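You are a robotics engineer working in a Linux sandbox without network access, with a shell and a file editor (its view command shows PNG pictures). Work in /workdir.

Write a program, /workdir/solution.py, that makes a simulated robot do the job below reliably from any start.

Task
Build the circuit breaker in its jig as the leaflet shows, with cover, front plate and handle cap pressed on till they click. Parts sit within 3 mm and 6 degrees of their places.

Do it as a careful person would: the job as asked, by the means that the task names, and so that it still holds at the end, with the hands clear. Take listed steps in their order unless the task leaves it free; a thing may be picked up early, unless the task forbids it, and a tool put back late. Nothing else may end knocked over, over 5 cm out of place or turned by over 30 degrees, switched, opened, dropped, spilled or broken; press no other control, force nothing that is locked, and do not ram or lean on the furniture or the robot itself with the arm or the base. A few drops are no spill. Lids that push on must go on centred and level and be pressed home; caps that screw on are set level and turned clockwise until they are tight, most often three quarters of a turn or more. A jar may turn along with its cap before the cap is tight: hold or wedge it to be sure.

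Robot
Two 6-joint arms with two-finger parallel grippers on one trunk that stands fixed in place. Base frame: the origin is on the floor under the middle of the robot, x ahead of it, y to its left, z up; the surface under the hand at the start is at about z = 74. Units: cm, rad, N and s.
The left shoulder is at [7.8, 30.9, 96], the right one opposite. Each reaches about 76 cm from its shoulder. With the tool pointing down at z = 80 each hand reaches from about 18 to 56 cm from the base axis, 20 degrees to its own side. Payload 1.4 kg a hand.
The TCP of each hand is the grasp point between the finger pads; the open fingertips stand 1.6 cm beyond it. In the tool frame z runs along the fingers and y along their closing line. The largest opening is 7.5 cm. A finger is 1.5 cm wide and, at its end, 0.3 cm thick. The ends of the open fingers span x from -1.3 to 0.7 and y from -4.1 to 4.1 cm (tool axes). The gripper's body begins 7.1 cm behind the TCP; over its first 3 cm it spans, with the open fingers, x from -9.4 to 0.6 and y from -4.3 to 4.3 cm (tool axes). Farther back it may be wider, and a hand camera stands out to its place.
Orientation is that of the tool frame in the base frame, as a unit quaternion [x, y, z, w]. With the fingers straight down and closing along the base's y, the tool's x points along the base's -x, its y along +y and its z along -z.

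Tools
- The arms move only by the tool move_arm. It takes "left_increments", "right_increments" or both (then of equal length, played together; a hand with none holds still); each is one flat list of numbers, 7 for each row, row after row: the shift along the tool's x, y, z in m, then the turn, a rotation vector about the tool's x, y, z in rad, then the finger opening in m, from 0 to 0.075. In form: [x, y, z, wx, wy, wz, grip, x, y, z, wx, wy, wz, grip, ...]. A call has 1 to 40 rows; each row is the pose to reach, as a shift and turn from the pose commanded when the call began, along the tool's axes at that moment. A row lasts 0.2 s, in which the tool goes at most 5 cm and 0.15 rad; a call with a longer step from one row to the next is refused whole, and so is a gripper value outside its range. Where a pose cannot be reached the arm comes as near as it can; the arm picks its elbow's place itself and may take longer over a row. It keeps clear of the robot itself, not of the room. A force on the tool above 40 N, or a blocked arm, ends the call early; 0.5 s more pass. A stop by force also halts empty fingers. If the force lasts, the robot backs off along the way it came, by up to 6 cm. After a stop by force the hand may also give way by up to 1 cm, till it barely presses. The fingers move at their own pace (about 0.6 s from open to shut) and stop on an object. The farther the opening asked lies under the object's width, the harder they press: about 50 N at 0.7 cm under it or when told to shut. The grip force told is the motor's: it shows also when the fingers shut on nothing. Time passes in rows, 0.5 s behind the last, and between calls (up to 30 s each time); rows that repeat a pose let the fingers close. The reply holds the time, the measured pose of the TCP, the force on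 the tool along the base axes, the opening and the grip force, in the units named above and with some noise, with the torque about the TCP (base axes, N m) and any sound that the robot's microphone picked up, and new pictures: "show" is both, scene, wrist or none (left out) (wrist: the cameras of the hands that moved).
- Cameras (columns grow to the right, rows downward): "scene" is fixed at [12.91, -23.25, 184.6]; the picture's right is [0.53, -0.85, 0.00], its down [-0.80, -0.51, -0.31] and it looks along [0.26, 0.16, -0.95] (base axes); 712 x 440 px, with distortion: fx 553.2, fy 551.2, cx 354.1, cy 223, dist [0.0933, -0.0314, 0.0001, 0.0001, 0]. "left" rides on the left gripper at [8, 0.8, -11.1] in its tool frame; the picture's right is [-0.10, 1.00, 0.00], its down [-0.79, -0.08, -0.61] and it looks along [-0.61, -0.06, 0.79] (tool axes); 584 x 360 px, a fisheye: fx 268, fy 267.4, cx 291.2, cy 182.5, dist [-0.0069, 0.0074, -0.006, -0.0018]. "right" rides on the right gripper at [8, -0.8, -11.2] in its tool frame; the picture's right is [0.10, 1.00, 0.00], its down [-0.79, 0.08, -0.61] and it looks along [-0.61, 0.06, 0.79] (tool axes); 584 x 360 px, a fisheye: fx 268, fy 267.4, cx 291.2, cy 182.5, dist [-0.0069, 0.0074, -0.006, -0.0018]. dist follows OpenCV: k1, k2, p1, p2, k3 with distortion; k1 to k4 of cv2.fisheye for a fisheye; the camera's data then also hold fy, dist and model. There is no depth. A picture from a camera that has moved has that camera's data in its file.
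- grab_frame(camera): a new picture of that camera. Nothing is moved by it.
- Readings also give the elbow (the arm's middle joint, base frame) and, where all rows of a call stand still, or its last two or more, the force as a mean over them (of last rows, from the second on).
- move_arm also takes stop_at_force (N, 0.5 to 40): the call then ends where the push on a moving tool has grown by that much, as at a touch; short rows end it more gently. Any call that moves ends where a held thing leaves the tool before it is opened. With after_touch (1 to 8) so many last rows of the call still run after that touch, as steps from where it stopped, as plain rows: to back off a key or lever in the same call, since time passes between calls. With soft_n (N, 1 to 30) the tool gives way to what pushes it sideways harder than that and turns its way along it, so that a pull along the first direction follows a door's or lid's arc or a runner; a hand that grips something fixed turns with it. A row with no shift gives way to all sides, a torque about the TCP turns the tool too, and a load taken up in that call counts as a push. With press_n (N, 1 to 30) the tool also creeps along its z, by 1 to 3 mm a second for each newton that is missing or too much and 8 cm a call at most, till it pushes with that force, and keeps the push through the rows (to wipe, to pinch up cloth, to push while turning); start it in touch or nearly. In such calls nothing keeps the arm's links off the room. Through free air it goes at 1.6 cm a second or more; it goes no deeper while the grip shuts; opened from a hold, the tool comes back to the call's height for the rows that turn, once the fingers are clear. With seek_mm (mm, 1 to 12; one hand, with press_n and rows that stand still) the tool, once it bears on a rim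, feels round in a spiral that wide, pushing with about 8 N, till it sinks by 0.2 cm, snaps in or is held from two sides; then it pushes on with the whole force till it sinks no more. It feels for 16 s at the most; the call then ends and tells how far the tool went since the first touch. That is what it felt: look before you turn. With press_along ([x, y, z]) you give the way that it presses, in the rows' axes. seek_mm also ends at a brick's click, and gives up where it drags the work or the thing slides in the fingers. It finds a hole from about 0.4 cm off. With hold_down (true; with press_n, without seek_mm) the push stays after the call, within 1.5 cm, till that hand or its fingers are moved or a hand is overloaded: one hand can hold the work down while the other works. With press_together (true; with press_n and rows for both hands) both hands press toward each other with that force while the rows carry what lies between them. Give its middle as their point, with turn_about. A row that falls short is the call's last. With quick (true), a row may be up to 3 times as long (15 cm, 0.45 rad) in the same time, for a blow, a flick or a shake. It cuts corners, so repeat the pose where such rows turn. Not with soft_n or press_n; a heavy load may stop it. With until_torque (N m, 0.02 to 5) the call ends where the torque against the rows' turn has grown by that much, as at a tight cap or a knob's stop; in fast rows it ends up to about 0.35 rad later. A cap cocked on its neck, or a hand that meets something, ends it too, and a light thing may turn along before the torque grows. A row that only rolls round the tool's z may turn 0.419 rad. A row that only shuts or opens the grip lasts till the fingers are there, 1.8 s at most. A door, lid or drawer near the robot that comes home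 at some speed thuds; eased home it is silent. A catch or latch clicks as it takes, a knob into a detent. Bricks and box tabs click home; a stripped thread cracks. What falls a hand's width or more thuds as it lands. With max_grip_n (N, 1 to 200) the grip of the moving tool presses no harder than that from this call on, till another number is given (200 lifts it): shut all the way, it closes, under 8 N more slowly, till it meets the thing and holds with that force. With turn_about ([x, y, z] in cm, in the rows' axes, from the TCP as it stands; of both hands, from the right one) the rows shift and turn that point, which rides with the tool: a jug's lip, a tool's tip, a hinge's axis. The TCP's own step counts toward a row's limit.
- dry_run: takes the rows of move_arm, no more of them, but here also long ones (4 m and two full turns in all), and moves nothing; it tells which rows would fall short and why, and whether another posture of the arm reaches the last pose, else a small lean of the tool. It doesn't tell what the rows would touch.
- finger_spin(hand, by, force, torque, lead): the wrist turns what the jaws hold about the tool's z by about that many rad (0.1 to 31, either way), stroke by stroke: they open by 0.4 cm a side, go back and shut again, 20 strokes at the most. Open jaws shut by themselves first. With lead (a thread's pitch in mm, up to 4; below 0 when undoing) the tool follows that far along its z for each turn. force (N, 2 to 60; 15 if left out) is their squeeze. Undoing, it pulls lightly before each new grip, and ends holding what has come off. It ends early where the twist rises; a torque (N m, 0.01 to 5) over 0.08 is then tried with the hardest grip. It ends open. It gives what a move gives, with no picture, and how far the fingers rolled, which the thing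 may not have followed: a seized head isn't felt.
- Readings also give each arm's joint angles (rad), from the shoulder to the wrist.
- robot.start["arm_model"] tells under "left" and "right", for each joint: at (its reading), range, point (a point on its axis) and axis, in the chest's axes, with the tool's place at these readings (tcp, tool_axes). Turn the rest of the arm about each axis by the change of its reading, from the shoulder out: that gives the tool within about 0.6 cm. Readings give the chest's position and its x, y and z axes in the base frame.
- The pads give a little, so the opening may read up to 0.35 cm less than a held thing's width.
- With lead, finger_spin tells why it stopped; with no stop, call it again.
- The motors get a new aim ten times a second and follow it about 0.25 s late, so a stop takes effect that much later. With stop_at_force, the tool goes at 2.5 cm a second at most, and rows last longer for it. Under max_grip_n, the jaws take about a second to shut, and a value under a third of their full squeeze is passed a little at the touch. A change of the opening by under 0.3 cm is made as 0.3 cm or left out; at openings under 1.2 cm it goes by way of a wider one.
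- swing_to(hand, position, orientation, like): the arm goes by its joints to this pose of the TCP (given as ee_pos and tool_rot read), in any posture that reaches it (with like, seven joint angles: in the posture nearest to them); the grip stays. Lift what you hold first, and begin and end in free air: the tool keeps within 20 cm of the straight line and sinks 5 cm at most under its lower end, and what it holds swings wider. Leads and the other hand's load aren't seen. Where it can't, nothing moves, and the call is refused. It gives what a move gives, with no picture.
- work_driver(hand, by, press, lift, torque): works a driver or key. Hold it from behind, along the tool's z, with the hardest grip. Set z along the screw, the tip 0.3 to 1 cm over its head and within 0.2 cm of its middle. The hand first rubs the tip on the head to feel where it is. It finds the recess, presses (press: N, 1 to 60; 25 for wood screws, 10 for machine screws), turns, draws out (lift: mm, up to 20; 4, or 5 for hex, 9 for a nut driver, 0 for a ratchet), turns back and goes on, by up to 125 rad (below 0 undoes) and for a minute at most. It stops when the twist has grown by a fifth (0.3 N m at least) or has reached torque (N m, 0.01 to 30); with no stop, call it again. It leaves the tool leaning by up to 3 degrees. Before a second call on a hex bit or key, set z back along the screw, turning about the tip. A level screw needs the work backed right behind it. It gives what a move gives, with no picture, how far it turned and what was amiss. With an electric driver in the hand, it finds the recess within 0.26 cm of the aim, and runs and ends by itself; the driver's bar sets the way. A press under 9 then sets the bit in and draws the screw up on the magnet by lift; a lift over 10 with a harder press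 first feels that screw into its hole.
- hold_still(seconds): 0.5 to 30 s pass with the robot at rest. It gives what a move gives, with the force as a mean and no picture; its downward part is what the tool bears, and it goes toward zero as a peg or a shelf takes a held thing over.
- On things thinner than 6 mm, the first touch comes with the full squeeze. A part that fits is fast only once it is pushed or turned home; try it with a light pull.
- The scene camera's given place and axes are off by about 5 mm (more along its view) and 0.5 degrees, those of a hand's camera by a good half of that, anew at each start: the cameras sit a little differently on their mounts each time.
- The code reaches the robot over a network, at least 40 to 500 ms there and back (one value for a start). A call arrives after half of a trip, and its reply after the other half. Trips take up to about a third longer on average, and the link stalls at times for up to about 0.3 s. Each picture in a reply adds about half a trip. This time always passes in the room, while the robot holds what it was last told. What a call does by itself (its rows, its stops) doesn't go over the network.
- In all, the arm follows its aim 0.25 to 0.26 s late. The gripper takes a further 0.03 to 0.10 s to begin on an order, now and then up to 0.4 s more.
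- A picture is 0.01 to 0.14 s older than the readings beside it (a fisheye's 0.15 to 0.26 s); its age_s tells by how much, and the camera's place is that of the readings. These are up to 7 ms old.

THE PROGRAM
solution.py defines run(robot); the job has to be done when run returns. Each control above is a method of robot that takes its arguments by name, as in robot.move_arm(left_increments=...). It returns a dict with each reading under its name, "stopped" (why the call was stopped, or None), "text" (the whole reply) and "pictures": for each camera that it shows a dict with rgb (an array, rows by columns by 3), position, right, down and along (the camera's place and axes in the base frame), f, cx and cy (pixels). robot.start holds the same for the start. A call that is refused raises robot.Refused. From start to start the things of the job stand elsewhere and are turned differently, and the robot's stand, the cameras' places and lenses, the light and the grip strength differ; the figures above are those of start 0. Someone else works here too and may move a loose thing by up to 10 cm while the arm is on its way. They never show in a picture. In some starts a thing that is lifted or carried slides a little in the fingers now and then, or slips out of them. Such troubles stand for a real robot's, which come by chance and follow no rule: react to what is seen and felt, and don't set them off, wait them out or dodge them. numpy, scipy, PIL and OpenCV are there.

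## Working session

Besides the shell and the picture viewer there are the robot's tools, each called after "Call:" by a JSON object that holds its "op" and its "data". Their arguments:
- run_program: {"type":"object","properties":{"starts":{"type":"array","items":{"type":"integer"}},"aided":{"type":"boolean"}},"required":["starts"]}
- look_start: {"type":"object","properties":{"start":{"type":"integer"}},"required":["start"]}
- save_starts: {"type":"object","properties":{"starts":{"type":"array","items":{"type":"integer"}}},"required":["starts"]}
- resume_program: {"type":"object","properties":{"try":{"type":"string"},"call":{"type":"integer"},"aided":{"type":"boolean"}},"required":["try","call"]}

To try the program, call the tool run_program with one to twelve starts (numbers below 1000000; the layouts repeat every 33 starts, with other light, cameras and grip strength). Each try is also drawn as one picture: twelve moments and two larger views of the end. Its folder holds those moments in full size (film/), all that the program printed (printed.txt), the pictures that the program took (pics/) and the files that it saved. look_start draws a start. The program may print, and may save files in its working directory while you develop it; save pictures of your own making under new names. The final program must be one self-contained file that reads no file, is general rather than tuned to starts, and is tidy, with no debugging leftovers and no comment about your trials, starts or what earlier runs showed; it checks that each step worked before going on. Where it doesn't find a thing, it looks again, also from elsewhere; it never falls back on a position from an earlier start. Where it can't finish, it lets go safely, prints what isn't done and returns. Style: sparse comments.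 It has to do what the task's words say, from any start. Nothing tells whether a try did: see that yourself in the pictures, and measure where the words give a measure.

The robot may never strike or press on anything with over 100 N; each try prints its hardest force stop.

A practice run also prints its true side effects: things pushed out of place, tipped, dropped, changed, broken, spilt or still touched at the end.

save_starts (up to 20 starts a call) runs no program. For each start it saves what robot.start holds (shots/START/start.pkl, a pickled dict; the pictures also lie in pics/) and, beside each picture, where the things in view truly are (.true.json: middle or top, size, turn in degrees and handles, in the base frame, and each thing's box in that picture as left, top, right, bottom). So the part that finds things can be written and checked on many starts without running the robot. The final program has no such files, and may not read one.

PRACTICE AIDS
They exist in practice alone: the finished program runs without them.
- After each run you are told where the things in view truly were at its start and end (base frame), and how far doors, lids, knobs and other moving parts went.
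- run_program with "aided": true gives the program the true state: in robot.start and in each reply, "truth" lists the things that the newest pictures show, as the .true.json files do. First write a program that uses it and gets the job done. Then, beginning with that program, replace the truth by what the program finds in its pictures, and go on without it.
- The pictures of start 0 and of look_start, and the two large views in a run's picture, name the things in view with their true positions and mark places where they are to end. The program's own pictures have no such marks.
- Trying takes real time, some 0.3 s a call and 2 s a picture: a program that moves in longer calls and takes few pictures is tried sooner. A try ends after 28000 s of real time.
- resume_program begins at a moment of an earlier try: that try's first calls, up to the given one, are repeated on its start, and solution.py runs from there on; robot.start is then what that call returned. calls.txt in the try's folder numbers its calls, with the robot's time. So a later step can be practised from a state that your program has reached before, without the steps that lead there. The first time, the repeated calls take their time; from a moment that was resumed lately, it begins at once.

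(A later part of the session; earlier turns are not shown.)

```bash
cd /workdir && cat src/l_work.py
```

```text
# ---------------------------------------------------------------- taking and putting down

def stand_off(world, plan):
    arm, tool, relief = plan.arm, plan.thing.place @ plan.grasp, world.relief()
    arm.grip = plan.opening
    top = shifted(tool, EZ * (relief.headroom(arm, tool) + 0.7))
    for back in (3, 1.5, 0):
        way = np.array([shifted(top, -tool[:3, 2] * s) for s in np.linspace(0, back, 4)])
        if arm.room(way).min() > 0 and relief.air(arm, way).min() > 0.5:
            break
    return way[-1]


def fetch(world, plan, wary):
    arm, thing = plan.arm, plan.thing
    near = stand_off(world, plan)
    world.travel(arm, shifted(near, EZ * 2), plan.opening)
    arm.rehearse(near)
    view = arm.picture()
    confirm(world, view, thing)
    if wary and intruder(world, view, thing.middle, 7):
        raise Trouble('something stands next to the %s' % thing.kind.name, thing.middle)
    tool = thing.place @ plan.grasp
    arm.stroke(tool, world.relief().headroom(arm, tool))
    off = untwist(inv(tool) @ arm.tool)
    say('   at', off[:3], np.degrees(off[3:]), arm.force)
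    if arm.tool[2, 3] > tool[2, 3] + 0.6:
        raise Trouble('the fingers do not get down round the %s' % thing.kind.name, thing.middle)
    arm.set_grip(0)
    say('   grip %.2f of %.2f' % (arm.opening, plan.width))
    if not max(plan.width - 0.4, plan.width / 3) < arm.opening < plan.span + 0.3:
        arm.set_grip(plan.opening)
        raise Trouble('the fingers missed the %s' % thing.kind.name, thing.middle)
    world.things.remove(thing)
    arm.held = Held(world, arm, thing, inv(plan.grasp @ twist(untwist(inv(tool) @ arm.tool) * (1, 0, 1, 0, 1, 0))))


def let_go(world, arm, place, host=None):
    """Opens the fingers as wide as there is room for and takes the hand up."""
    held, relief = arm.held, world.relief()
    arm.relax()
    least = min(relief.gap(arm.tool, held.width), 0) - 0.05
    spreads = list(itertools.takewhile(lambda s: relief.gap(arm.tool, held.width + s + 0.4) > least, np.arange(0.3, 2, 0.2)))
    world.things.append(Thing(held.kind, place, host, True))
    arm.held = None
    arm.set_grip(held.width + max(spreads + [0.6]))
    arm.slide(shifted(arm.tool, EZ * (world.relief().headroom(arm, arm.tool) + 1)), 1.2)
    return world.things[-1]


def put_down(world, arm, goal, wary):
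    held, kind = arm.held, arm.held.kind
    tool = goal @ inv(held.place)
    near = shifted(tool, EZ * (world.relief().headroom(arm, tool) + 2.5))
    world.travel(arm, shifted(near, EZ * 2))
    arm.rehearse(near)
    view = arm.picture()
    held.update(world, view)
    middle = apply(goal, kind.shape.centre)
    if wary and intruder(world, view, middle, kind.shape.radius + 3):
        raise Trouble('the spot for the %s is not free' % kind.name, middle)
    tool = goal @ inv(held.place)
    if arm.room(tool) < -0.1 or world.relief().gap(tool, held.width) < -0.3:
        tool = shifted(near, -EZ * (apply(near @ held.place, kind.shape.points)[:, 2].min() - TABLE))
    arm.stroke(shifted(tool, -EZ * 0.6), near[2, 3] - tool[2, 3] - 1)
    place, rest = arm.tool @ held.place, kind.rests[rest_of(kind, goal)]
    say('   down', (place - goal)[:3, 3], arm.force)
    if arm.tool[2, 3] > tool[2, 3] + 0.7:
        raise Trouble('the spot for the %s is not free' % kind.name, middle)
    level = turn(EZ, heading(place @ inv(rest))) @ rest
    let_go(world, arm, shifted(level, (apply(place, kind.balance) - apply(level, kind.balance)) * (1, 1, 0) + EZ * TABLE))


def set_aside(world, arm):
    """Puts what the hand holds on a free spot of the table."""
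    kind, relief = arm.held.kind, world.relief()
    rest = kind.rests[rest_of(kind, arm.tool @ arm.held.place)]
    goals = np.array([shifted(turn(EZ, a), spot) @ pose(-apply(rest, kind.shape.centre) * (1, 1, 0)) @ rest
                      for spot in free_spots(kind, relief) for a in range(0, 360, 15)])
    tools = goals @ inv(arm.held.place)
    cost = strain(arm, tools, 4) + np.linalg.norm(tools[:, :3, 3] - arm.tool[:3, 3], axis=1) / 30 + DICE.random(len(tools))
    put_down(world, arm, goals[np.argmin(cost + 9 * np.maximum(0.2 - relief.gap(tools, arm.opening + 1.5), 0))], False)


# ---------------------------------------------------------------- fitting a part in

class Doubt:
    """How far a part may truly be from where it is believed to be, narrowed down by where it comes to rest."""

    SPOTS = np.array(list(itertools.product(np.arange(-0.48, 0.5, 0.04), repeat=2)))

    def __init__(self, gates, sight, bottom):
        self.gates, self.bottom, self.weights = gates, bottom, np.ones(3000)
        self.errors = DICE.standard_t(4, (3000, 3)) * 0.05 + DICE.standard_t(3, (3000, 1)) * 0.1 * sight

    def passing(self, xy, play, blur):
        off = np.abs(xy[..., None, :] + self.errors[:, :2])
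        return 0.9 / (1 + np.exp(np.minimum((off - play) / blur, 30))).prod(-1)

    def aim(self):
        return self.SPOTS[np.argmax(self.passing(self.SPOTS, self.gates[:, 1:].min(0), 0.03) @ self.weights)]

    def through(self, rest):
        """Takes in where the part came to rest; gives the chance that it has passed all its guides."""
        z, free, held_up = rest[2] + self.errors[:, 2], 1, 0.003
        for level, *play in self.gates:
            passes = self.passing(rest[:2], play, 0.02)
            held_up, free = held_up + free * (1 - passes) * np.exp(-0.5 * ((z - level) / 0.1) ** 2), free * passes
        down = free * np.exp(-0.5 * ((z - np.clip(z, *self.bottom)) / 0.1) ** 2)
        self.weights, chance = self.weights * (held_up + down), self.weights @ down
        return chance / self.weights.sum()


def insert(world, plan):
    arm, held, kind, relief = plan.arm, plan.arm.held, plan.thing.kind, world.relief()
    seat = world.jig.place @ plan.goal
    clear = max(relief.headroom(arm, seat @ inv(held.place)), kind.gates[0, 0] + 0.6)
    near = shifted(seat @ inv(held.place), EZ * (clear + 0.3))
    world.travel(arm, shifted(near, EZ * 2))
    arm.rehearse(near)
    doubt, nudge = None, np.zeros(2)
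    for attempt in range(24):
        if attempt % 3 == 1 or not doubt:
            view = arm.picture()
            sight, seen = held.update(world, view), find_seat(world, view, kind, plan.goal)
            seat = seat @ twist(untwist(inv(seat) @ seen) / 2) if doubt else seen
            tool = world.jig.place @ plan.goal @ inv(held.place)
            drop = max(0.1 - relief.gap(tool, held.width + 0.5), 0)
            if drop > kind.drop + 0.25 or arm.room(tool) < -0.1:
                raise Trouble('the %s sits badly in the fingers' % kind.name)
            bottom = (-9 if drop else 0, max(drop, 0.3 * kind.clicks))
            doubt = doubt or Doubt(kind.gates, sight @ seat[:3, :3], bottom)
        aim, above, floor = doubt.aim(), None, drop - 0.3 if drop > 0.3 else -9
        for level in (*kind.gates[:, 0], 0):
            z = max(level - 0.9, floor)
            tool = seat @ pose((*(aim + nudge), z)) @ inv(held.place)
            heard = arm.stroke(tool, clear - z) if above is None else arm.lower(tool, above - z)
            off, above = untwist(inv(seat) @ arm.tool @ held.place), z
            say('   peck', aim, off[:3], np.degrees(off[3:]), '%.2f' % z, arm.force, 'click' in heard)
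            if off[2] > z + 0.5 or z == floor:
                break
        chance = doubt.through(off[:3])
        say('   through %.2f drop %.2f' % (chance, drop))
        if chance > 0.9 and (not kind.clicks or 'click' in heard + arm.press(apply(seat, kind.shape.centre), 30)):
            break
        nudge += np.clip(aim - off[:2], -0.15, 0.15) / 2
    else:
        raise Trouble('the %s does not go in' % kind.name)
    say('   end', untwist(inv(seat) @ arm.tool @ held.place)[:3])
    thing = let_go(world, arm, plan.goal, world.jig)
    if not sits(world, arm.picture(), thing):
        say('   DOES NOT SIT')


def filled(world, kind, seat):
    return any(t.host is world.jig and norm(t.middle - apply(world.jig.place @ seat, kind.shape.centre)) < 1 for t in world.all(kind))


def install(world, kind, seat):
    """Brings a part of this kind to its seat, by way of other spots on the table where need be."""
    troubles = []
    for _ in range(14):
        mark(world, (kind.name, len(troubles)))
        try:
            for arm in world.arms:
                if arm.held:
                    set_aside(world, arm)
            things = [t for t in world.all(kind) if t.host is not world.jig]
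            if not things:
                look_everywhere(world)
                raise Trouble('no %s is to be seen' % kind.name)
            for thing in things:
                if not thing.sure:
                    examine(world, thing)
            plan = plan_move(world, things, seat)
            say(kind.name, seat[:3, 3], describe(world, plan))
            fetch(world, plan, not troubles)
            if plan.drop is None:
                put_down(world, plan.arm, plan.goal, not troubles)
            else:
                return insert(world, plan)
        except Trouble as trouble:
            say('TROUBLE', trouble)
            troubles.append(trouble)
            if len(troubles) > 4:
                raise
            if trouble.spot is not None:
                look_again(world, trouble.spot)
    raise Trouble('the %s cannot be brought to its place' % kind.name)


def build(world):
    for kind in ORDER:
        for seat in kind.seats:
            if not filled(world, kind, seat):
                install(world, kind, seat)


def run(robot):
    world = World(robot)
    try:
        take_stock(world)
        build(world)
        print('The circuit breaker is built.')
    except Trouble as trouble:
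        print('Not done:', trouble)
    for arm in world.arms:
        world.park(arm)
```

```bash
cd /workdir && cat src/c_parts.py src/b_shape.py
```

```text
# ---------------------------------------------------------------- the kit
# Parts are given as they stand in the breaker: x away from the robot, y to the left, z from their foot.

TABLE, POLE = 74.0, 3.4
SLOTS = (-3.9, -1.3, 1.3, 3.9)
POLES = [(0, k * POLE, 0) for k in (-1, 0, 1)]


def bolt(x, y, z):
    return [peg('steel', (x, y, z), 0.67, 0.08, sides=12), peg('hole', (x, y, z), 0.48, 0.54, sides=6)]


def lug(inner, outer):
    return [box('steel', inner, outer, -1, 1, 0.35, 3.2), peg('hole', ((inner + outer) / 2, 0, 3.3), 0.29, 0.02, sides=6),
            peg('hole', (outer - 0.01, 0, 1.4), 0.71, 0.02, axis=0, sides=10)]


def jig_solids():
    quarter = bolt(7.9, 7.3, 0.81) + [
        box('steel', 6.79, 9.11, 5.41, 6.12, 0.81, 2.04), box('steel', 8.41, 9.11, 3.89, 5.41, 0.81, 2.04),
        box('black', 0.7, 6.95, 1.6, 1.8, 1.31, 3.62), box('black', 7.03, 7.22, 1.21, 2.19, 1.31, 3.62),
        box('black', 7.22, 8.25, 1.21, 1.4, 1.31, 3.62), box('black', 7.22, 8.25, 2, 2.19, 1.31, 3.62),
        box('black', 2.2, 2.34, 4.62, 4.98, 1.31, 3.62), box('black', 8, 8.25, 2.19, 4.98, 0.81, 1.92)]
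    half = [box('black', -8.25, 8.25, 4.98, 5.25, 0.81, 3.62), box('black', -0.7, 0.7, 1.6, 1.8, 1.31, 2.36)]
    for x in (-6.19, -2.83, 3.22, 6.18):
        half += [box('black', x - 0.07, x + 0.07, y0, y1, 1.31, 3.62) for y0, y1 in ((1.24, 2.16), (4.64, 4.98))]
    return (mirrored(mirrored(quarter, 0) + half) + mirrored([box('black', 8, 8.25, -1.21, 1.21, 0.81, 1.92)], 0)
            + spread([patch('board', -5.61, -3.4, -0.81, 0.81, 1.31)], POLES)
            + [box('board', -9.46, 9.46, -8.32, 8.32, 0, 0.81), box('black', -8.24, 8.24, -5.24, 5.24, 0.81, 1.31),
               box('black', 2.09, 2.31, -4.98, 4.98, 1.31, 1.8)])


def cover_solids():
    half = [box('white', -1.57, 1.57, 4.58, 5.26, 0.85, 3.63), box('white', -1.57, 1.57, 0.8, 2.26, 0.85, 3.63),
            box('grey', -1.57, 1.57, 2.26, 4.58, 2.2, 2.4), box('black', -1.2, 1.2, 0.8, 1.68, 3.63, 5.13)]
    end = [box('white', 1.57, 6.31, -5.26, 5.26, 0.85, 3.63), box('black', 1.2, 1.78, -1.68, 1.68, 3.63, 5.13)]
    vents = [patch('hole', x - 0.12, x + 0.12, -1.09, 1.09, 3.63) for x in (3.8, 4.4, 5, 5.6)]
    tabs = mirrored(mirrored([box('white', 1.35, 2.1, 4.65, 4.9, 0, 0.85)], 0))
    return (mirrored(half) + mirrored(end, 0) + spread(vents, POLES) + tabs
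            + [patch('orange', -5.81, -3.31, 1.01, 4.41, 3.63)])


class Kind:
    """What a thing looks like, where it belongs and how it may be held.

    seats: places in the jig. holds: (closing axes, reluctance, bounds of the block that is held).
    gates: (height over the seat at which it meets a guide, play along x, play along y). drop: how far it may slide in
    by itself. host: the part that it goes onto. twins: (axis, angles) of the turns after which it looks much the same.
    """

    def __init__(self, name, solids, marker, count=1, seats=(), holds=(), gates=(), drop=0.0, turns=(0,), host=None,
                 clicks=False, twins=None, label=None):
        self.name, self.shape, self.marker, self.count = name, Shape(solids), PAINTS.index(marker), count
        self.seats = [pose(s[:3]) @ turn(EZ, s[3] if len(s) > 3 else 0) for s in seats]
        self.holds, self.gates, self.drop, self.host, self.clicks, self.label = holds, np.array(gates), drop, host, clicks, label
        self.turns, middle = [turn(EZ, a) for a in turns], pose(self.shape.centre)
        self.twins = twins and np.array([middle @ turn(twins[0], a) @ inv(middle) for a in twins[1]])
        bounds = np.array([(v.min(0), v.max(0)) for v in self.shape.solids])
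        bulk = np.ptp(bounds, axis=1).prod(1)
        self.balance = bulk @ bounds.mean(1) / bulk.sum()
        faces = np.unique(ConvexHull(self.shape.points).equations.round(4), axis=0)
        heights = -faces[:, :3] @ self.balance - faces[:, 3]
        stable = (heights[:, None] * (faces[:, :3] @ faces[:, :3].T) <= heights + 1e-3).all(1)
        self.rests = [np.eye(4)]
        for face in faces[stable & (heights < 1.5 * self.balance[2])]:
            if all(rest[2, :3] @ face[:3] > -0.95 for rest in self.rests):
                axis = np.cross(EZ, face[:3]) if face[2] < 0.999 else EY
                self.rests.append(pose((0, 0, -face[3]), rot(axis / norm(axis) * np.arccos(-face[2]))))


JIG = Kind('jig', jig_solids(), 'board')
RACK_SOLIDS = [box('navy', -6.5, 6.5, -2.2, 2.2, 0, 0.5)] + mirrored(bolt(5.67, 0, 0.5), 0) + spread(
    mirrored([box('navy', 0.24, 0.55, -1.6, 1.6, 0.5, 2)], 0), [(x, 0, 0) for x in SLOTS])
RACK = Kind('rack', RACK_SOLIDS, 'navy', seats=[(x, 0, 0.5, 90) for x in SLOTS])
FULL_RACK = Kind('rack', RACK_SOLIDS + [box('grey', x - 0.14, x + 0.14, -2.75, 2.75, 0.5, 6.1) for x in SLOTS], 'navy')
CONTACT = Kind('fixed contact', lug(1.27, 2.75) + [
    box('copper', -2.75, 2.75, -1.01, 1.01, 0, 0.35), box('steel', -2.47, -1.85, -0.37, 0.37, 0.35, 0.51)],
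    'copper', 3, [(5.16, y, 1.31) for y in (0, POLE, -POLE)],
    [('xy', 0, 1.27, 2.75, -1, 1, 0, 3.2)], [(2.31, 0.6, 0.22), (0.55, 0.1, 0.12)], drop=0.1)
SPLITTER = Kind('splitter pack', mirrored([
    box('red', -1.29, 1.29, 1.29, 1.51, 0, 3.95), box('steel', -1.12, -0.02, 0.65, 1.29, 3.8, 3.9),
    box('stack', -1.12, -0.02, 0.65, 1.29, 0.2, 3.8)]) + [
    box('red', 1.2, 1.29, -1.29, 1.29, 0, 3.75), box('steel', -0.02, 1.26, -1.29, 1.29, 3.8, 3.9),
    box('stack', -0.02, 1.2, -1.29, 1.29, 0.2, 3.8)],
    'red', 3, [(4.7, y, 1.8) for y in (0, POLE, -POLE)],
    [('y', 0, -1.29, 1.29, -1.51, 1.51, 0, 3.95), ('x', 0.2, -1.29, 1.29, 0.65, 1.51, 0, 3.9),
     ('x', 0.2, -1.29, 1.29, -1.51, -0.65, 0, 3.9)], [(1.82, 0.11, 0.11)], drop=1.15)
TRIP = Kind('trip unit', lug(-0.97, -2.45) + mirrored([box('brown', -0.53, 2.45, 1.3, 1.51, 0, 4.25)]) + [
    box('steel', -0.36, 2.45, -1.3, 1.3, 4.1, 4.25), peg('blue', (1.36, 0, 4.25), 0.53, 0.06, sides=10),
    box('brown', 2.25, 2.45, -1.3, 1.3, 0, 1.15), box('copper', -2.45, -0.1, -1, 1, 0, 0.35),
    box('hole', -0.2, 2.2, -1.3, 1.3, 0.35, 4.1), box('stack', 2.2, 2.3, -0.8, 0.8, 1.15, 4.1)],
    'brown', 3, [(-5.46, y, 1.31) for y in (0, POLE, -POLE)],
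    [('y', 0, -0.53, 2.45, -1.51, 1.51, 0, 4.25), ('x', 0.5, -0.53, 2.45, -1.51, 1.51, 0, 4.25),
     ('y', 0.3, -2.45, -0.97, -1, 1, 0, 3.2)], [(2.31, 0.12, 0.11), (0.55, 0.12, 0.12)], drop=1.3)
CROSSBAR = Kind('contact crossbar', spread([
    box('cream', -2.65, -0.67, -1.08, 1.08, 0, 2.5), patch('copper', -2.36, -0.67, -0.34, 0.34, 2.5),
    box('copper', -0.67, 2.64, -0.4, 0.4, 0.45, 1.17)], POLES) + [box('cream', -2.27, -1.05, -4.88, 4.88, 0.1, 1.32)],
    'cream', 1, [(1.66, 0, 2.28)], [('xy', 0, -2.65, -0.67, y - 1.08, y + 1.08, 0, 2.5) for _, y, _ in POLES],
    [(3, 0.38, 0.2), (1.24, 0.1, 0.1)], drop=0.4)
TOGGLE = Kind('toggle mechanism', mirrored([
    box('mirror', -2.14, -0.4, 1.21, 1.48, 0, 4.55), box('mirror', 0.96, 2.14, 1.21, 1.48, 0, 4.55),
    box('mirror', -0.4, 0.96, 1.21, 1.48, 2.3, 4.55), box('hole', -1.7, 1.82, 0.41, 1.21, 3.8, 4.54)]) + [
    box('mirror', 0, 0.52, -0.39, 0.39, 4.55, 7.45), box('steel', -2.07, 2.04, -0.4, 0.4, 4.25, 4.56),
    box('brass', -2.04, -1.74, -1.21, 1.21, 4, 4.3), box('brass', 1.8, 2.1, -1.21, 1.21, 4, 4.3)],
    'hole', 1, [(-0.28, 0, 1.31)], [('y', 0, -2.14, 2.14, -1.48, 1.48, 2.3, 4.55), ('xy', 1, 0, 0.52, -0.39, 0.39, 4.55, 7.45)],
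    [(3.47, 1, 0.13), (2.3, 0.1, 0.11)], drop=0.4, twins=(EZ, (0, 180)))
COVER = Kind('cover', cover_solids(), 'orange', 1, [(0, 0, 2.77)], [('xy', 0, -1.78, 1.78, -1.68, 1.68, 3.63, 5.13)],
             [(2.1, 0.12, 0.15), (0.9, 0.1, 0.1)], clicks=True)
ALARM, SHUNT = (
    Kind(name, [box(paint, -1.5, 1.5, -1.1, 1.1, 0, 2.15)], paint, 1, [(0, y, 5.17)], [('xy', 0, -1.5, 1.5, -1.1, 1.1, 0, 2.15)],
         [(1.23, 0.09, 0.09)], drop=0.6, host=COVER, twins=(EZ, (0, 180)), label=label)
    for name, paint, y, label in (('alarm switch', 'yellow', 3.42, ('AL', 1.15)), ('shunt release', 'blue', -3.42, ('SHT', 1.5))))
PLATE = Kind('front plate', mirrored([
    box('slate', -2.7, 2.7, 1.8, 5.03, 1.17, 1.37), box('slate', -2.7, 2.7, 4.83, 5.03, 0, 1.17)]) + mirrored([
    box('slate', 2.5, 2.7, -4.83, 4.83, 0, 1.17), box('slate', 1.88, 2.7, -1.8, 1.8, 1.17, 1.37)], 0) + [
    patch('orange', -2.68, -2.07, -4.9, 4.9, 1.37)],
    'orange', 1, [(0, 0, 6.4)], [('x', 0, -2.7, 2.7, -5.03, 5.03, 0, 1.37)], [(0.95, 0.5, 0.25), (0.4, 0.1, 0.1)],
    host=COVER, clicks=True)
CAP = Kind('handle cap', [box('red', -0.65, 0.65, -1.09, 1.09, 0, 2.18)], 'red', 1, [(-0.02, 0, 7.9)],
           [('xy', 0, -0.65, 0.65, -1.09, 1.09, 0, 2.18)], [(0.86, 0.08, 0.08)], turns=(0, 180), host=TOGGLE, clicks=True,
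           twins=(EX, (0, 90, 180, 270)))
BARRIER = Kind('phase barrier', [box('grey', -2.75, -1.96, -0.25, 0.25, 0, 5.6), box('grey', -1.96, 2.75, -0.14, 0.14, 0, 5.6)],
               'grey', 4, [(x, y, 1.31, a) for x, a in ((10.03, 0), (-10.03, 180)) for y in (1.7, -1.7)],
               [('y', 0, -1.96, 2.75, -0.14, 0.14, 0, 5.6)], [(2.31, 0.12, 0.08)])
LEAFLET = Kind('leaflet', [('paper', apply(turn(EY, -60), box('paper', 0, 29.7, -21, 21, -0.3, 0)[1]))], 'paper')
STAND = Shape([box('paper', x, 19, -21, 21, 0, min(1.73 * x + 1, 26)) for x in np.arange(0, 15, 0.5)], step=99)
ORDER = [CONTACT, SPLITTER, TRIP, CROSSBAR, TOGGLE, COVER, ALARM, SHUNT, PLATE, CAP, BARRIER]


SECTIONS = np.array([(-6.1, 0.48, -6.92, 0.34, 2.48), (-4.73, 0.51, -5.78, 0.26, 2.44),  # z, both x, both y of a finger
                     (-0.61, 0.59, -2.34, 0.02, 0.66), (1.63, 0.63, -0.47, 0, 0.31)])


def finger_at(z):
    return [np.interp(z, SECTIONS[:, 0], column) for column in SECTIONS.T[1:]]


def finger_solids(opening, paint):
    rings = [[(x, opening / 2 + y, s[0]) for x in s[1:3] for y in s[3:]] for s in SECTIONS]
    return mirrored([(paint, np.array(a + b)) for a, b in zip(rings, rings[1:])])


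PALM = [box('finger', -9.4, 0.8, -5, 5, -10, -6.1), box('finger', -7.6, -1.2, -3.2, 3.2, -26, -10)]

# ---------------------------------------------------------------- shapes

PAINT = {  # colour of an upper face and of a side face, with the mat as it is given here
    'mat': ((100, 160, 130), (65, 104, 85)), 'board': ((150, 88, 63), (84, 55, 38)),
    'black': ((62, 59, 60), (27, 26, 26)), 'hole': ((52, 50, 51), (30, 29, 28)),
    'steel': ((218, 210, 213), (108, 116, 108)), 'copper': ((224, 129, 74), (85, 63, 32)),
    'red': ((232, 74, 70), (121, 34, 27)), 'brown': ((155, 97, 70), (97, 56, 30)),
    'cream': ((243, 230, 210), (132, 125, 100)), 'white': ((250, 240, 243), (134, 134, 128)),
    'orange': ((270, 146, 86), (150, 85, 40)), 'blue': ((105, 143, 222), (19, 66, 124)),
    'navy': ((51, 93, 170), (12, 40, 88)), 'yellow': ((258, 220, 78), (140, 118, 22)),
    'grey': ((165, 162, 165), (78, 83, 91)), 'mirror': ((185, 182, 183), (83, 107, 94)),
    'slate': ((80, 76, 78), (37, 34, 31)), 'brass': ((163, 140, 76), (95, 97, 43)),
    'stack': ((110, 112, 114), (62, 62, 60)), 'paper': ((230, 214, 203), (200, 188, 176)),
    'finger': ((55, 55, 55), (50, 52, 51)),
}
PAINTS = list(PAINT)
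TONES = np.array(list(PAINT.values()), np.float32)
FINGER, METALS = PAINTS.index('finger'), [PAINTS.index('steel'), PAINTS.index('mirror')]


def box(paint, x0, x1, y0, y1, z0, z1):
    return paint, np.array(list(itertools.product((x0, x1), (y0, y1), (z0, z1))), float)


def patch(paint, x0, x1, y0, y1, z):
    return box(paint, x0, x1, y0, y1, z - 0.01, z + 0.01)


def peg(paint, centre, radius, length, axis=2, sides=8):
    a = (np.arange(sides) + 0.5) * 2 * np.pi / sides
    ring = [(radius * np.cos(t), radius * np.sin(t), h) for h in (0, length) for t in a]
    return paint, np.roll(np.array(ring), axis + 1, axis=1) + centre


def mirrored(solids, axis=1):
    return solids + [(paint, v * (1 - 2 * np.eye(3)[axis])) for paint, v in solids]


def spread(solids, offsets):
    return [(paint, v + o) for o in offsets for paint, v in solids]


class Shape:
    """A thing made of painted convex solids."""

    def __init__(self, solids, step=0.25):
        planes, first, paints, ends, sides, points, base = [], [], [], [], [], [], 0
        for paint, v in solids:
            faces = []
            for eq in ConvexHull(v).equations:
                if not any(np.abs(eq - f).max() < 1e-6 for f in faces):
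                    faces.append(eq)
            faces = np.array(faces)
            on = np.abs(v @ faces[:, :3].T + faces[:, 3]) < 1e-6
            size = np.ptp(v, axis=0)
            thin = int(np.argmin(size))
            for i, j in itertools.combinations(range(len(v)), 2):
                shared = np.flatnonzero(on[i] & on[j])
                doubled = size[thin] < 0.05 and min(v[i, thin], v[j, thin]) < v[:, thin].mean()
                if len(shared) == 2 and not doubled and paint != 'finger':
                    ends.append((base + i, base + j))
                    sides.append(shared + len(planes) if size[thin] >= 0.05 else (-1, -1))
            first.append(len(planes))
            planes += list(faces)
            paints += [PAINTS.index(paint)] * len(faces)
            points.append(v)
            base += len(v)
        self.solids, self.points = points, np.vstack(points)
        self.planes, self.paints, counts = np.array(planes), np.array(paints), np.diff(first + [len(planes)])
        self.groups = [np.array(first)[counts == n, None] + np.arange(n) for n in np.unique(counts)]
        self.lo, self.hi = self.points.min(0), self.points.max(0)
        self.centre, self.radius = (self.lo + self.hi) / 2, norm(self.hi - self.lo) / 2
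        marks = []
        for (i, j), faces in zip(ends, sides):
            n = int(norm(self.points[i] - self.points[j]) / step + 0.4)
            marks += [(i, j, *faces, (k + 0.5) / n) for k in range(n)]
        marks = np.array(marks).reshape(-1, 5)
        self.ends, self.sides, self.share = marks[:, :2].astype(int), marks[:, 2:4].astype(int), marks[:, 4:]
        a, b = self.points[self.ends[:, 0]], self.points[self.ends[:, 1]]
        self.marks = a + (b - a) * self.share
        self.tangents = (b - a) / np.linalg.norm(b - a, axis=1, keepdims=True)

    def cast(self, origin, rays):
        """Distance to the first face along each ray (own frame), and that face."""
        gap = self.planes[:, :3] @ origin + self.planes[:, 3]
        scaled = (-self.planes[:, :3] / np.where(gap == 0, 1e-9, gap)[:, None]).astype(np.float32)
        rays = np.ascontiguousarray(rays.T, np.float32)
        nearest, face = np.full(rays.shape[1], 1e-6, np.float32), np.zeros(rays.shape[1], int)
        for group in self.groups:
            ranked = np.take_along_axis(group, np.argsort(-gap[group], 1), 1)
            count = np.maximum((gap[group] > 0).sum(1, keepdims=True), 1)
            front = np.take_along_axis(ranked, np.minimum(np.arange(count.max()), count - 1), 1).T
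            back = np.take_along_axis(ranked, np.maximum(np.arange(count.min(), group.shape[1]), count), 1).T
            entering = (scaled[front.ravel()] @ rays).reshape(*front.shape, -1)  # inverse distances
            enter = entering.min(0)
            enter *= enter > (scaled[back.ravel()] @ rays).reshape(*back.shape, -1).max(0)
            i = np.flatnonzero(enter.max(0) > nearest)
            solid = enter[:, i].argmax(0)
            nearest[i], face[i] = enter[solid, i], front[entering[:, solid, i].argmin(0), solid]
        return 1 / nearest, face


def cast(things, origin, rays):
    """Depth, paint, upward part of the normal and thing met by each ray; the mat where none is met."""
    n = len(rays)
    depth, paint, which = np.full(n, 1e4), np.zeros(n, int), np.full(n, -1)
    normal = np.tile(EZ, (n, 1))
    for k, (shape, t) in enumerate(things):
        to = apply(t, shape.centre) - origin
        near = np.flatnonzero(to @ to - np.maximum(rays @ to, 0) ** 2 < shape.radius ** 2)
        for part in np.array_split(near, len(near) // 2000 + 1) if len(near) else ():
            d, face = shape.cast(apply(inv(t), origin), rays[part] @ t[:3, :3])
            hit = d < depth[part]
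            i, face = part[hit], face[hit]
            depth[i], paint[i], which[i] = d[hit], shape.paints[face], k
            normal[i] = shape.planes[face, :3] @ t[:3, :3].T
    return depth, paint, normal, which


def tone(paint, normal):
    up = np.clip(normal[:, 2:], 0, 1)
    return TONES[paint, 0] * up + TONES[paint, 1] * (1 - up)
```

```bash
cd /workdir && cat src/k_close.py src/j_plan.py
```

```text
# ---------------------------------------------------------------- close looks

def line_of_sight(view, fit):
    sight = apply(fit.place, fit.focus) - view.place[:3, 3]
    return sight / norm(sight)


def levelled(view, fit, like):
    """How far to move a fit along its line of sight to the height of `like`: a part's size tells its distance poorly."""
    sight = line_of_sight(view, fit)
    return sight * (apply(like, fit.focus) - apply(fit.place, fit.focus))[2] / sight[2]


def sight(world, view, thing, place, reach):
    """The thing near that place, as a close picture shows it: (score, place)."""
    shape, hidden = thing.kind.shape, world.scene(view, [thing])
    middle = pose(apply(place, shape.centre))
    poses = [middle @ turn(EZ, a) @ inv(middle) @ place for a in (0, -10, 10, -20, 20)]
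    likeness, guess = search(view, shape, poses, reach, hidden)[0]
    fit = Fit(view, [(shape, place)] + hidden, 0, (2, 2, 0.25, 0.004, 0.004, 0.3), (6, 4, 3, 2, 2, 2), guess=guess)
    say('   sight %.2f+%.2f' % (likeness, fit.score), (fit.place - place)[:3, 3], '%.1f' % heading(fit.place @ inv(place)))
    return likeness + fit.score, shifted(fit.place, levelled(view, fit, place))


def confirm(world, view, thing):
    """Corrects the place of a part from a close picture."""
    score, place = sight(world, view, thing, thing.place, 0.8 if thing.host else 1.5)
    if score < 1.0:
        raise Trouble('the %s is not where it was' % thing.kind.name, thing.middle)
    thing.local = inv(thing.host.place) @ place if thing.host else place


def intruder(world, view, point, radius):
    """Whether something that is not known stands near a point."""
    return any(norm((spot - point)[:2]) < radius for spot in blobs(world, [view]))


def lettering(view, kind, place):
    """How well the top of a part matches its label, read upright."""
    text, width = kind.label
    ink = cv2.putText(np.zeros((120, 300), np.uint8), text, (20, 90), cv2.FONT_HERSHEY_SIMPLEX, 3, 255, 13)
    x, y, w, h = cv2.boundingRect(ink)
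    ink = cv2.resize(ink[y:y + h, x:x + w], (int(width / 0.04), 15), interpolation=cv2.INTER_AREA)
    ink = cv2.GaussianBlur(np.pad(ink, 3).astype(np.float32), (0, 0), 1.2)
    x, y = np.meshgrid(np.arange(0.6, -0.61, -0.04), np.arange(1, -1.01, -0.04), indexing='ij')
    top = np.stack([x, y, 0 * x + kind.shape.hi[2]], -1)
    seen = view.sample(view.pixels(apply(place, top)).reshape(*x.shape, 2))[..., 0]
    return np.abs(cv2.matchTemplate(seen, ink, cv2.TM_CCOEFF_NORMED)).max()


def socket(world, view, thing, place):
    """Above 0 if the picture shows a socket in the foot of the cap so placed, below 0 if it shows none."""
    x, y = np.meshgrid(np.linspace(-0.2, 0.2, 3), [-0.25, 0, 0.25, -0.85, -0.75, 0.75, 0.85])
    points, eye = apply(place, np.stack([x, y, 0 * x], -1).reshape(-1, 3)), view.place[:3, 3]
    far = np.linalg.norm(points - eye, axis=1)
    rays = (points - eye) / far[:, None]
    if rays[4] @ place[:3, 2] < 0.3 or (cast(world.scene(view, [thing]), eye, rays)[0] < far).any():
        return 0
    red = view.sample(view.pixels(points)[None])[0, :, 0]
    return np.clip((0.8 - np.median(red[:9]) / np.median(red[9:])) * 8, -1.5, 1.5)


def examine(world, thing):
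    """Settles which way round a part stands that looks much the same when turned."""
    kind, evidence = thing.kind, np.zeros(len(thing.kind.twins))
    for arm, bearing in itertools.product(world.nearest_arms(thing.middle), (0, 90, -90, 45, -45)):
        for view in world.look(arm, thing.middle, 16, 0, 25 if kind is CAP else 10, bearing):
            if kind is TOGGLE:
                evidence += [8 * sight(world, view, thing, way, 1.5)[0] for way in thing.place @ kind.twins]
                continue
            confirm(world, view, thing)
            evidence += [10 * lettering(view, kind, way) if kind.label else socket(world, view, thing, way)
                         for way in thing.place @ kind.twins]
        say('   examine', kind.name, evidence)
        if np.diff(np.sort(evidence))[-1] > 1:
            break
    thing.local, thing.sure = thing.local @ kind.twins[evidence.argmax()], True


def look_again(world, spot):
    """Forgets the loose parts round a spot that are no longer there, and finds them anew."""
    spot, views = np.r_[spot[:2], TABLE], []
    for arm, (far, lean, bearing) in itertools.product(world.nearest_arms(spot), ((30, 0, 0), (26, 10, 60), (26, 10, -60))):
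        if len(views) < 3:
            views += world.look(arm, spot, far, 0, lean, bearing)
    for thing in world.loose():
        seeing = clearest(world, views, thing.middle, thing.kind.shape.radius, [thing])[:3]
        if seeing and norm(thing.middle - spot) < 18:
            score, fits = judge(world, thing, seeing, 1.0)
            say('   still there?', thing.kind.name, thing.middle, '%.2f' % score)
            if score < 1.0 or norm(thing.middle[:2] - spot[:2]) < 1:
                world.things.remove(thing)
    for fallen in (False, True):
        detect(world, views, fallen)
    say('   looked again; missing', [k.name for k in missing(world)])


def look_everywhere(world):
    """Looks over the whole table for what is missing, from other places each time."""
    views = [view for arm in world.arms for spot in SURVEY[arm.side]
             for view in world.look(arm, np.r_[spot + DICE.uniform(-5, 5, 2), TABLE], 28, DICE.uniform(-40, 40))]
    for fallen in (False, True):
        detect(world, views, fallen)
    say('   looked everywhere; missing', [k.name for k in missing(world)])


class Held(Thing):
    """A part in the fingers; its place is given in the tool's frame."""

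    def __init__(self, world, arm, thing, guess):
        super().__init__(thing.kind, guess)
        self.width, self.bias, view = arm.opening, np.zeros(3), arm.picture()
        fit = self.fit(world, view, (0.4, 0.05, 0.3, 0.003, 0.006, 0.006))
        shift = levelled(view, fit, thing.place)
        self.local, self.bias, self.score = inv(view.tool) @ shifted(fit.place, shift), shift @ view.tool[:3, :3], fit.score
        off = untwist(self.local @ inv(guess))
        say('   held %.2f' % fit.score, off[:3], np.degrees(off[3:]), 'bias %.2f' % self.bias[2])

    def fit(self, world, view, spread, guess=None):
        shapes = [(self.kind.shape, view.tool @ shifted(self.local, -self.bias))] + world.scene(view, [self])
        return Fit(view, shapes, 0, spread, (8, 6, 4, 3, 2, 2), view.tool, guess)

    def update(self, world, view):
        """Follows the part if it has slid in the fingers. Gives the line of sight to it."""
        shape, spread = self.kind.shape, (0.3, 0.03, 0.3, 0.003, 0.05, 0.006)
        fit = self.fit(world, view, spread)
        if fit.score < 0.8 * self.score:
            poses = [view.tool @ turn(EY, a) @ self.local for a in (0, -10, 10, -20, 20, -35, 35)]
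            others = [self.fit(world, view, (1, 0.03, 1, 0.003, 0.5, 0.006), guess)
                      for _, guess in search(view, shape, poses, 1.5, world.scene(view, [self]))[:3]]
            fit = max([fit] + [other for other in others if other.score > fit.score + 0.1], key=lambda f: f.score)
        sight, seen = line_of_sight(view, fit) @ view.tool[:3, :3], shifted(inv(view.tool) @ fit.place, self.bias)
        shifts = apply(seen, shape.marks) - apply(self.local, shape.marks)
        moved = (np.cross(shifts, sight) ** 2).sum(1).mean()
        trust, step = moved / (moved + 0.2 ** 2), apply(seen, fit.focus) - apply(self.local, fit.focus)
        off = untwist(seen @ inv(self.local))
        say('   hand %.2f' % fit.score, off[:3], np.degrees(off[3:]), 'moved %.2f' % np.sqrt(moved))
        if fit.score > 0.3:
            seen = shifted(seen, -(1 - trust) * sight * (step @ sight))
            self.local = self.local @ twist(untwist(inv(self.local) @ seen) * (0.5 + 0.5 * trust))
        return view.tool[:3, :3] @ sight


def find_seat(world, view, kind, goal):
    """Where the picture puts a place in the jig."""
    jig, reaches = world.jig, (6, 4, 3, 2, 2, 2)
    fit = Fit(view, [(JIG.shape, jig.place)] + world.scene(view, [jig]), 0, (0.3, 0.3, 0.2, 0.004, 0.004, 0.008), reaches,
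              pose((jig.place @ goal)[:3, 3]))
    place = fit.place if fit.score > 0.4 else jig.place
    off = untwist(inv(goal) @ inv(jig.place) @ fit.place @ goal)
    say('   jig %.2f %d' % (fit.score, fit.seen), off[:3], np.degrees(off[3:]))
    for host in world.all(kind.host):
        shapes = [(host.kind.shape, place @ host.local)] + world.scene(view, [host])
        fit = Fit(view, shapes, 0, (0.06, 0.06, 0.002, 0.0002, 0.0002, 0.01), reaches[2:])
        off = untwist(inv(place @ host.kind.seats[0]) @ fit.place)
        say('   host %.2f %d' % (fit.score, fit.seen), off[:3], np.degrees(off[3:]))
        place = (fit.place if fit.score > 0.4 else place @ host.local) @ inv(host.kind.seats[0])
    return place @ goal


def sits(world, view, thing):
    """Whether a part that was let go sits in its place."""
    seat, shape = find_seat(world, view, thing.kind, thing.local), thing.kind.shape
    fit = Fit(view, [(shape, seat)] + world.scene(view, [thing]), 0, (0.3, 0.3, 0.3, 0.05, 0.05, 0.05), (8, 6, 4, 3, 2, 2))
    place = shifted(fit.place, levelled(view, fit, seat))
    off = untwist(inv(seat) @ place)
    say('   sits %.2f' % fit.score, off[:3], np.degrees(off[3:]), 'by size %.2f' % (fit.place - place)[2, 3])
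    good = fit.score > 0.45 and norm(apply(place, fit.focus) - apply(seat, fit.focus)) < 0.3 and norm(off[3:]) < 0.09
    if good:
        thing.local = thing.local @ twist(np.clip(off, -0.12, 0.12) * (1, 1, 0, 0, 0, 1))
    return good


# ---------------------------------------------------------------- planning a move

PAD = np.array([(x, 0, z) for z in np.arange(1.58, -0.8, -0.1) for x in np.arange(0.55, finger_at(z)[1], -0.1)])
LEANS = [*range(-180, 180, 10), -45, -35, 35, 45]
SPREADS = (0.3, 0.9, 1.5, 2.2)
BENCH = pose((50, 0, TABLE + 20))
DICE = np.random.default_rng(0)


class Grasps:
    """The ways to hold a kind of part: the tool's poses in the part's frame. Askew, they only serve to fetch it nearer."""

    def __init__(self, kind, askew=0):
        found, self.kind = [], kind
        for n, (axes, reluctance, *bounds) in enumerate(kind.holds):
            lo, hi = np.reshape(bounds, (3, 2)).T
            for axis, lean, flip in itertools.product(map('xy'.index, axes), LEANS, (0, 180)):
                tool = turn(EZ, 90 * (1 - axis)) @ turn(EY, lean) @ DOWN @ turn(EZ, flip)
                ticks = [np.linspace(a, b, 2 * int((b - a) / 1.2) + 3) for a, b in zip(lo, hi)]
                ticks[axis], ticks[2] = [(lo[axis] + hi[axis]) / 2], np.arange(hi[2] - 0.1, lo[2], -0.2)
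                tips = np.array(list(itertools.product(*ticks)))
                tools = shifted(np.tile(tool, (len(tips), 1, 1)), tips - 1.63 * tool[:3, 2])
                pads = apply(tools, PAD)
                on = ((pads > lo) & (pads < hi)).all(2)
                area = on.sum(1) * 0.01 + 1e-9
                middle = (pads * on[..., None]).sum(1) * 0.01 / area[:, None]
                cost = reluctance + 1.2 / area + 0.3 * np.linalg.norm((middle - kind.balance)[:, :2], axis=1)
                width, across = (hi - lo)[[axis, 1 - axis]]
                span = width + min(across, 3) * abs(np.sin(np.radians(askew)))
                for i in np.flatnonzero((area > 0.7) & (on[:, -len(PAD) // 8:].mean(1) < 0.2)):
                    slant = pose(middle[i]) @ turn(EZ, askew) @ pose(-middle[i])
                    found.append((slant @ tools[i], width, span, cost[i] + abs(askew) / 10, hash((n, axis, lean, flip))))
        self.poses, self.width, self.span, self.cost, self.family = map(np.array, zip(*found))

    @functools.lru_cache(None)
    def spread(self, rest):
        """How much wider than the part the fingers may open round it as it lies; 0 where they don't fit."""
        place = BENCH @ self.kind.rests[rest]
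        relief, tools, spread = Relief([(self.kind.shape, place, 0)]), place @ self.poses, np.zeros(len(self.cost))
        i = np.flatnonzero((tools[:, 2, 2] < -0.3) & (np.abs(tools[:, 2, 1]) < 0.1))
        for more in SPREADS:
            i = i[relief.gap(tools[i], np.minimum(self.span[i] + more + 0.2, OPEN)) > 0.2]
            spread[i] = more * (more > SPREADS[0])
        return spread

    def fitting(self, place, relief, i):
        """For the grasps i of a part that lies there: the cost of how tight it is, and the opening to come with."""
        tools, own = place @ self.poses[i], self.spread(rest_of(self.kind, place))[i]
        spread, left = np.zeros(len(i)), np.flatnonzero(own > 0)
        for more in SPREADS:
            left = left[(own[left] >= more) & (relief.gap(tools[left], np.minimum(self.span[i[left]] + more, OPEN)) > 0.2)]
            spread[left] = more
        return np.where(spread > 0.5, 0.5 / np.maximum(spread, 0.5) ** 2, np.inf), np.minimum(self.span[i] + spread, OPEN)

    def leaders(self, cost, each=1):
        """The cheapest grasps of each family."""
        order = np.argsort(cost)[:np.isfinite(cost).sum()]
        return np.array([i for f in np.unique(self.family[order]) for i in order[self.family[order] == f][:each]], int)


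grasps_of = functools.lru_cache(None)(Grasps)


def rest_of(kind, place):
    return int(np.argmax([rest[2, :3] @ place[2, :3] for rest in kind.rests]))


def strain(arm, tools, rise, fussy=1.0):
    """What it costs to work at these poses and up to that far over them."""
    room = np.minimum(arm.room(tools), arm.room(shifted(tools, EZ * rise)))
    lean = tilt(tools @ DOWN)
    return np.where(room > 0.03, fussy * ((lean / 45) ** 2 + (lean / 60) ** 6) + 0.03 / np.maximum(room, 0.03), np.inf)


class Plan:
    """One move of a part with one hand: to its seat (goal in the jig, with a drop) or to a spot on the table."""

    def __init__(self, cost, thing, arm=None, grasps=None, i=0, opening=0, goal=None, drop=None):
        self.cost, self.thing, self.arm, self.opening, self.goal, self.drop = cost, thing, arm, opening, goal, drop
        if grasps:
            self.grasp, self.width, self.span = grasps.poses[i], grasps.width[i], grasps.span[i]


def cheapest(plans):
    return min(plans, key=lambda plan: plan.cost)


def seatings(world, kind, seat):
    """For each arm and each way round: (arm, goal, cost of each grasp, how far each must let the part drop)."""
    grasps, relief, found = grasps_of(kind), world.relief(), []
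    for goal, arm in itertools.product(seat @ np.array(kind.turns), world.arms):
        tools = world.jig.place @ goal @ grasps.poses
        cost, drop = np.full((2, len(tools)), np.inf)
        i = np.flatnonzero(grasps.spread(0) > 0)
        cost[i] = grasps.cost[i] + strain(arm, tools[i], kind.gates[0, 0] + 3, 2)
        i = i[np.isfinite(cost[i])]
        drop[i] = np.maximum(0.15 - relief.gap(tools[i], grasps.width[i] + 0.5), 0)
        found.append((arm, goal, np.where(drop <= kind.drop, cost + drop, np.inf), drop))
    return found


def takings(world, thing, grasps, relief):
    """The cost of each grasp for each arm where the thing lies, and the openings."""
    i = np.flatnonzero(grasps.spread(rest_of(thing.kind, thing.place)) > 0)
    cost, opening = np.full((2, len(grasps.cost)), np.inf), np.zeros(len(grasps.cost))
    cost[:, i] = [strain(arm, thing.place @ grasps.poses[i], 2.5) for arm in world.arms]
    i = np.flatnonzero(np.isfinite(cost).any(0))
    tight, opening[i] = grasps.fitting(thing.place, relief, i)
    cost[:, i] += tight
    return dict(zip(world.arms, cost)), opening


def direct(world, thing, seated):
    grasps, plans = grasps_of(thing.kind), []
    taken, opening = takings(world, thing, grasps, world.relief([thing]))
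    for arm, goal, cost, drop in seated:
        i = np.argmin(cost + taken[arm])
        plans.append(Plan(cost[i] + taken[arm][i], thing, arm, grasps, i, opening[i], goal, drop[i]))
    return cheapest(plans)


def free_spots(kind, relief):
    clear = cv2.distanceTransform((relief.fine[::5, ::5] <= TABLE).astype(np.uint8), cv2.DIST_L2, 3) / 2
    x, y = np.indices(clear.shape) / 2 + Relief.CORNER[:, None, None]
    merit = np.minimum(clear - norm(np.ptp(kind.shape.points, axis=0)[:2]) / 2, 4) - np.hypot(x - 40, y / 2) / 50
    merit[(x < 25) | (x > 56) | (np.abs(y) > 45)], spots = -9, []
    while len(spots) < 16 and merit.max() > 0.6:
        i = np.unravel_index(merit.argmax(), merit.shape)
        spots.append(np.array([x[i], y[i], TABLE]))
        merit[np.hypot(x - x[i], y - y[i]) < 8] = -9
    return spots


def relay(world, thing, seated=(), rest=0, askew=0, skip=()):
    """The best move to a free spot on the table; with seated, the first of the two that bring the part to its seat."""
    kind, relief = thing.kind, world.relief([thing, *skip])
    grasps, lying = grasps_of(kind, askew), kind.rests[rest]
    taken, opening = takings(world, thing, grasps, relief)
    over = np.cross(lying[:3, :3] @ thing.place[2, :3], EZ)  # a part that is turned over is left to fall the last bit
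    tipped = pose(r=rot(over * 0.25)) @ lying
    tipped = shifted(tipped, -EZ * apply(tipped, kind.shape.points)[:, 2].min())
    spots = np.array([shifted(turn(EZ, a), spot) @ pose(-apply(lying, kind.shape.centre) * (1, 1, 0))
                      for spot in free_spots(kind, relief) for a in range(0, 360, 15)]).reshape(-1, 4, 4)

    def legs(ways, options, posture, each):
        found = [(arm, ways.leaders(np.where(ways.spread(rest) > 0, cost, np.inf), each), cost) for arm, cost in options]
        return [(arm, ways, posture, i, cost[i] + strain(arm, spots[:, None] @ posture @ ways.poses[i], 2.5))
                for arm, i, cost in found if len(i)]

    def checked(found, k):
        results = []
        for arm, ways, posture, i, cost in found:
            few = np.argsort(cost[k])[:8]
            total = cost[k, few] + ways.fitting(spots[k] @ posture, relief, i[few])[0]
            results.append((total.min(), arm, i[few[total.argmin()]]))
        return min(results, key=lambda r: r[0])

    best = Plan(np.inf, thing)
    first = len(spots) and legs(grasps, [(arm, cost + grasps.cost) for arm, cost in taken.items()], tipped, 2)
    second = first and legs(grasps_of(kind), [(arm, cost) for arm, _, cost, _ in seated], lying, 1)
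    if not first or seated and not second:
        return best
    far = np.linalg.norm(spots[:, :3, 3] - thing.place[:3, 3], axis=1)
    extra = 1 + (far / 100 if seated else DICE.random(len(spots)) + 9 * (far < 8))
    bound = extra + 0.5 * np.min([leg[-1].min(1) for leg in first], 0) + np.min([leg[-1].min(1) for leg in second] or [0], 0)
    for k in np.argsort(bound)[:60]:
        if bound[k] < best.cost:
            cost, arm, i = checked(first, k)
            total = extra[k] + 0.5 * cost + (checked(second, k)[0] if seated else 0)
            if total < best.cost:
                best = Plan(total, thing, arm, grasps, i, opening[i], spots[k] @ tipped)
    return best


def detour(world, thing, seated):
    """A move to a spot from where the part can be brought to its seat in two more; else one that rights it a little."""
    kind, best = thing.kind, Plan(np.inf, thing)
    rests = [k for k in np.argsort([-rest[2, 2] for rest in kind.rests]) if kind.rests[k][2, 2] > thing.place[2, 2] - 0.1]
    for rest in rests:
        for _ in range(6):
            plan = relay(world, thing, rest=rest)
            if np.isinf(plan.cost):
                break
            plan.cost += min(relay(world, Thing(kind, plan.goal), seated, skip=[thing]).cost, 20)
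            best = cheapest([best, plan])
            if best.cost < 6:
                return best
    return best


def plan_move(world, things, seat):
    """The next move that brings one of these parts nearer to the seat."""
    seated = seatings(world, things[0].kind, seat)
    if not np.isfinite([cost for _, _, cost, _ in seated]).any():
        raise Trouble('its place cannot be reached')
    best = cheapest(direct(world, thing, seated) for thing in things)
    for askew, enough in ((0, 3.2), (15, 7), (-15, 7), (30, 12), (-30, 12)):
        if best.cost > enough:
            best = cheapest([best] + [relay(world, thing, seated, 0, askew) for thing in things])
    for thing in things:
        if best.cost > 7:
            best = cheapest([best, detour(world, thing, seated)])
        others = [t for t in world.loose() if t is not thing and norm(t.middle - thing.middle) < 20]
        for other in sorted(others, key=lambda t: norm(t.middle - thing.middle)):
            if np.isinf(best.cost) and any(np.isfinite(relay(world, thing, seated, 0, a, [other]).cost) for a in (0, 15, -15)):
                best = relay(world, other, rest=rest_of(other.kind, other.place))
    if np.isinf(best.cost):
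        raise Trouble('it cannot be taken hold of where it lies')
    return best
```

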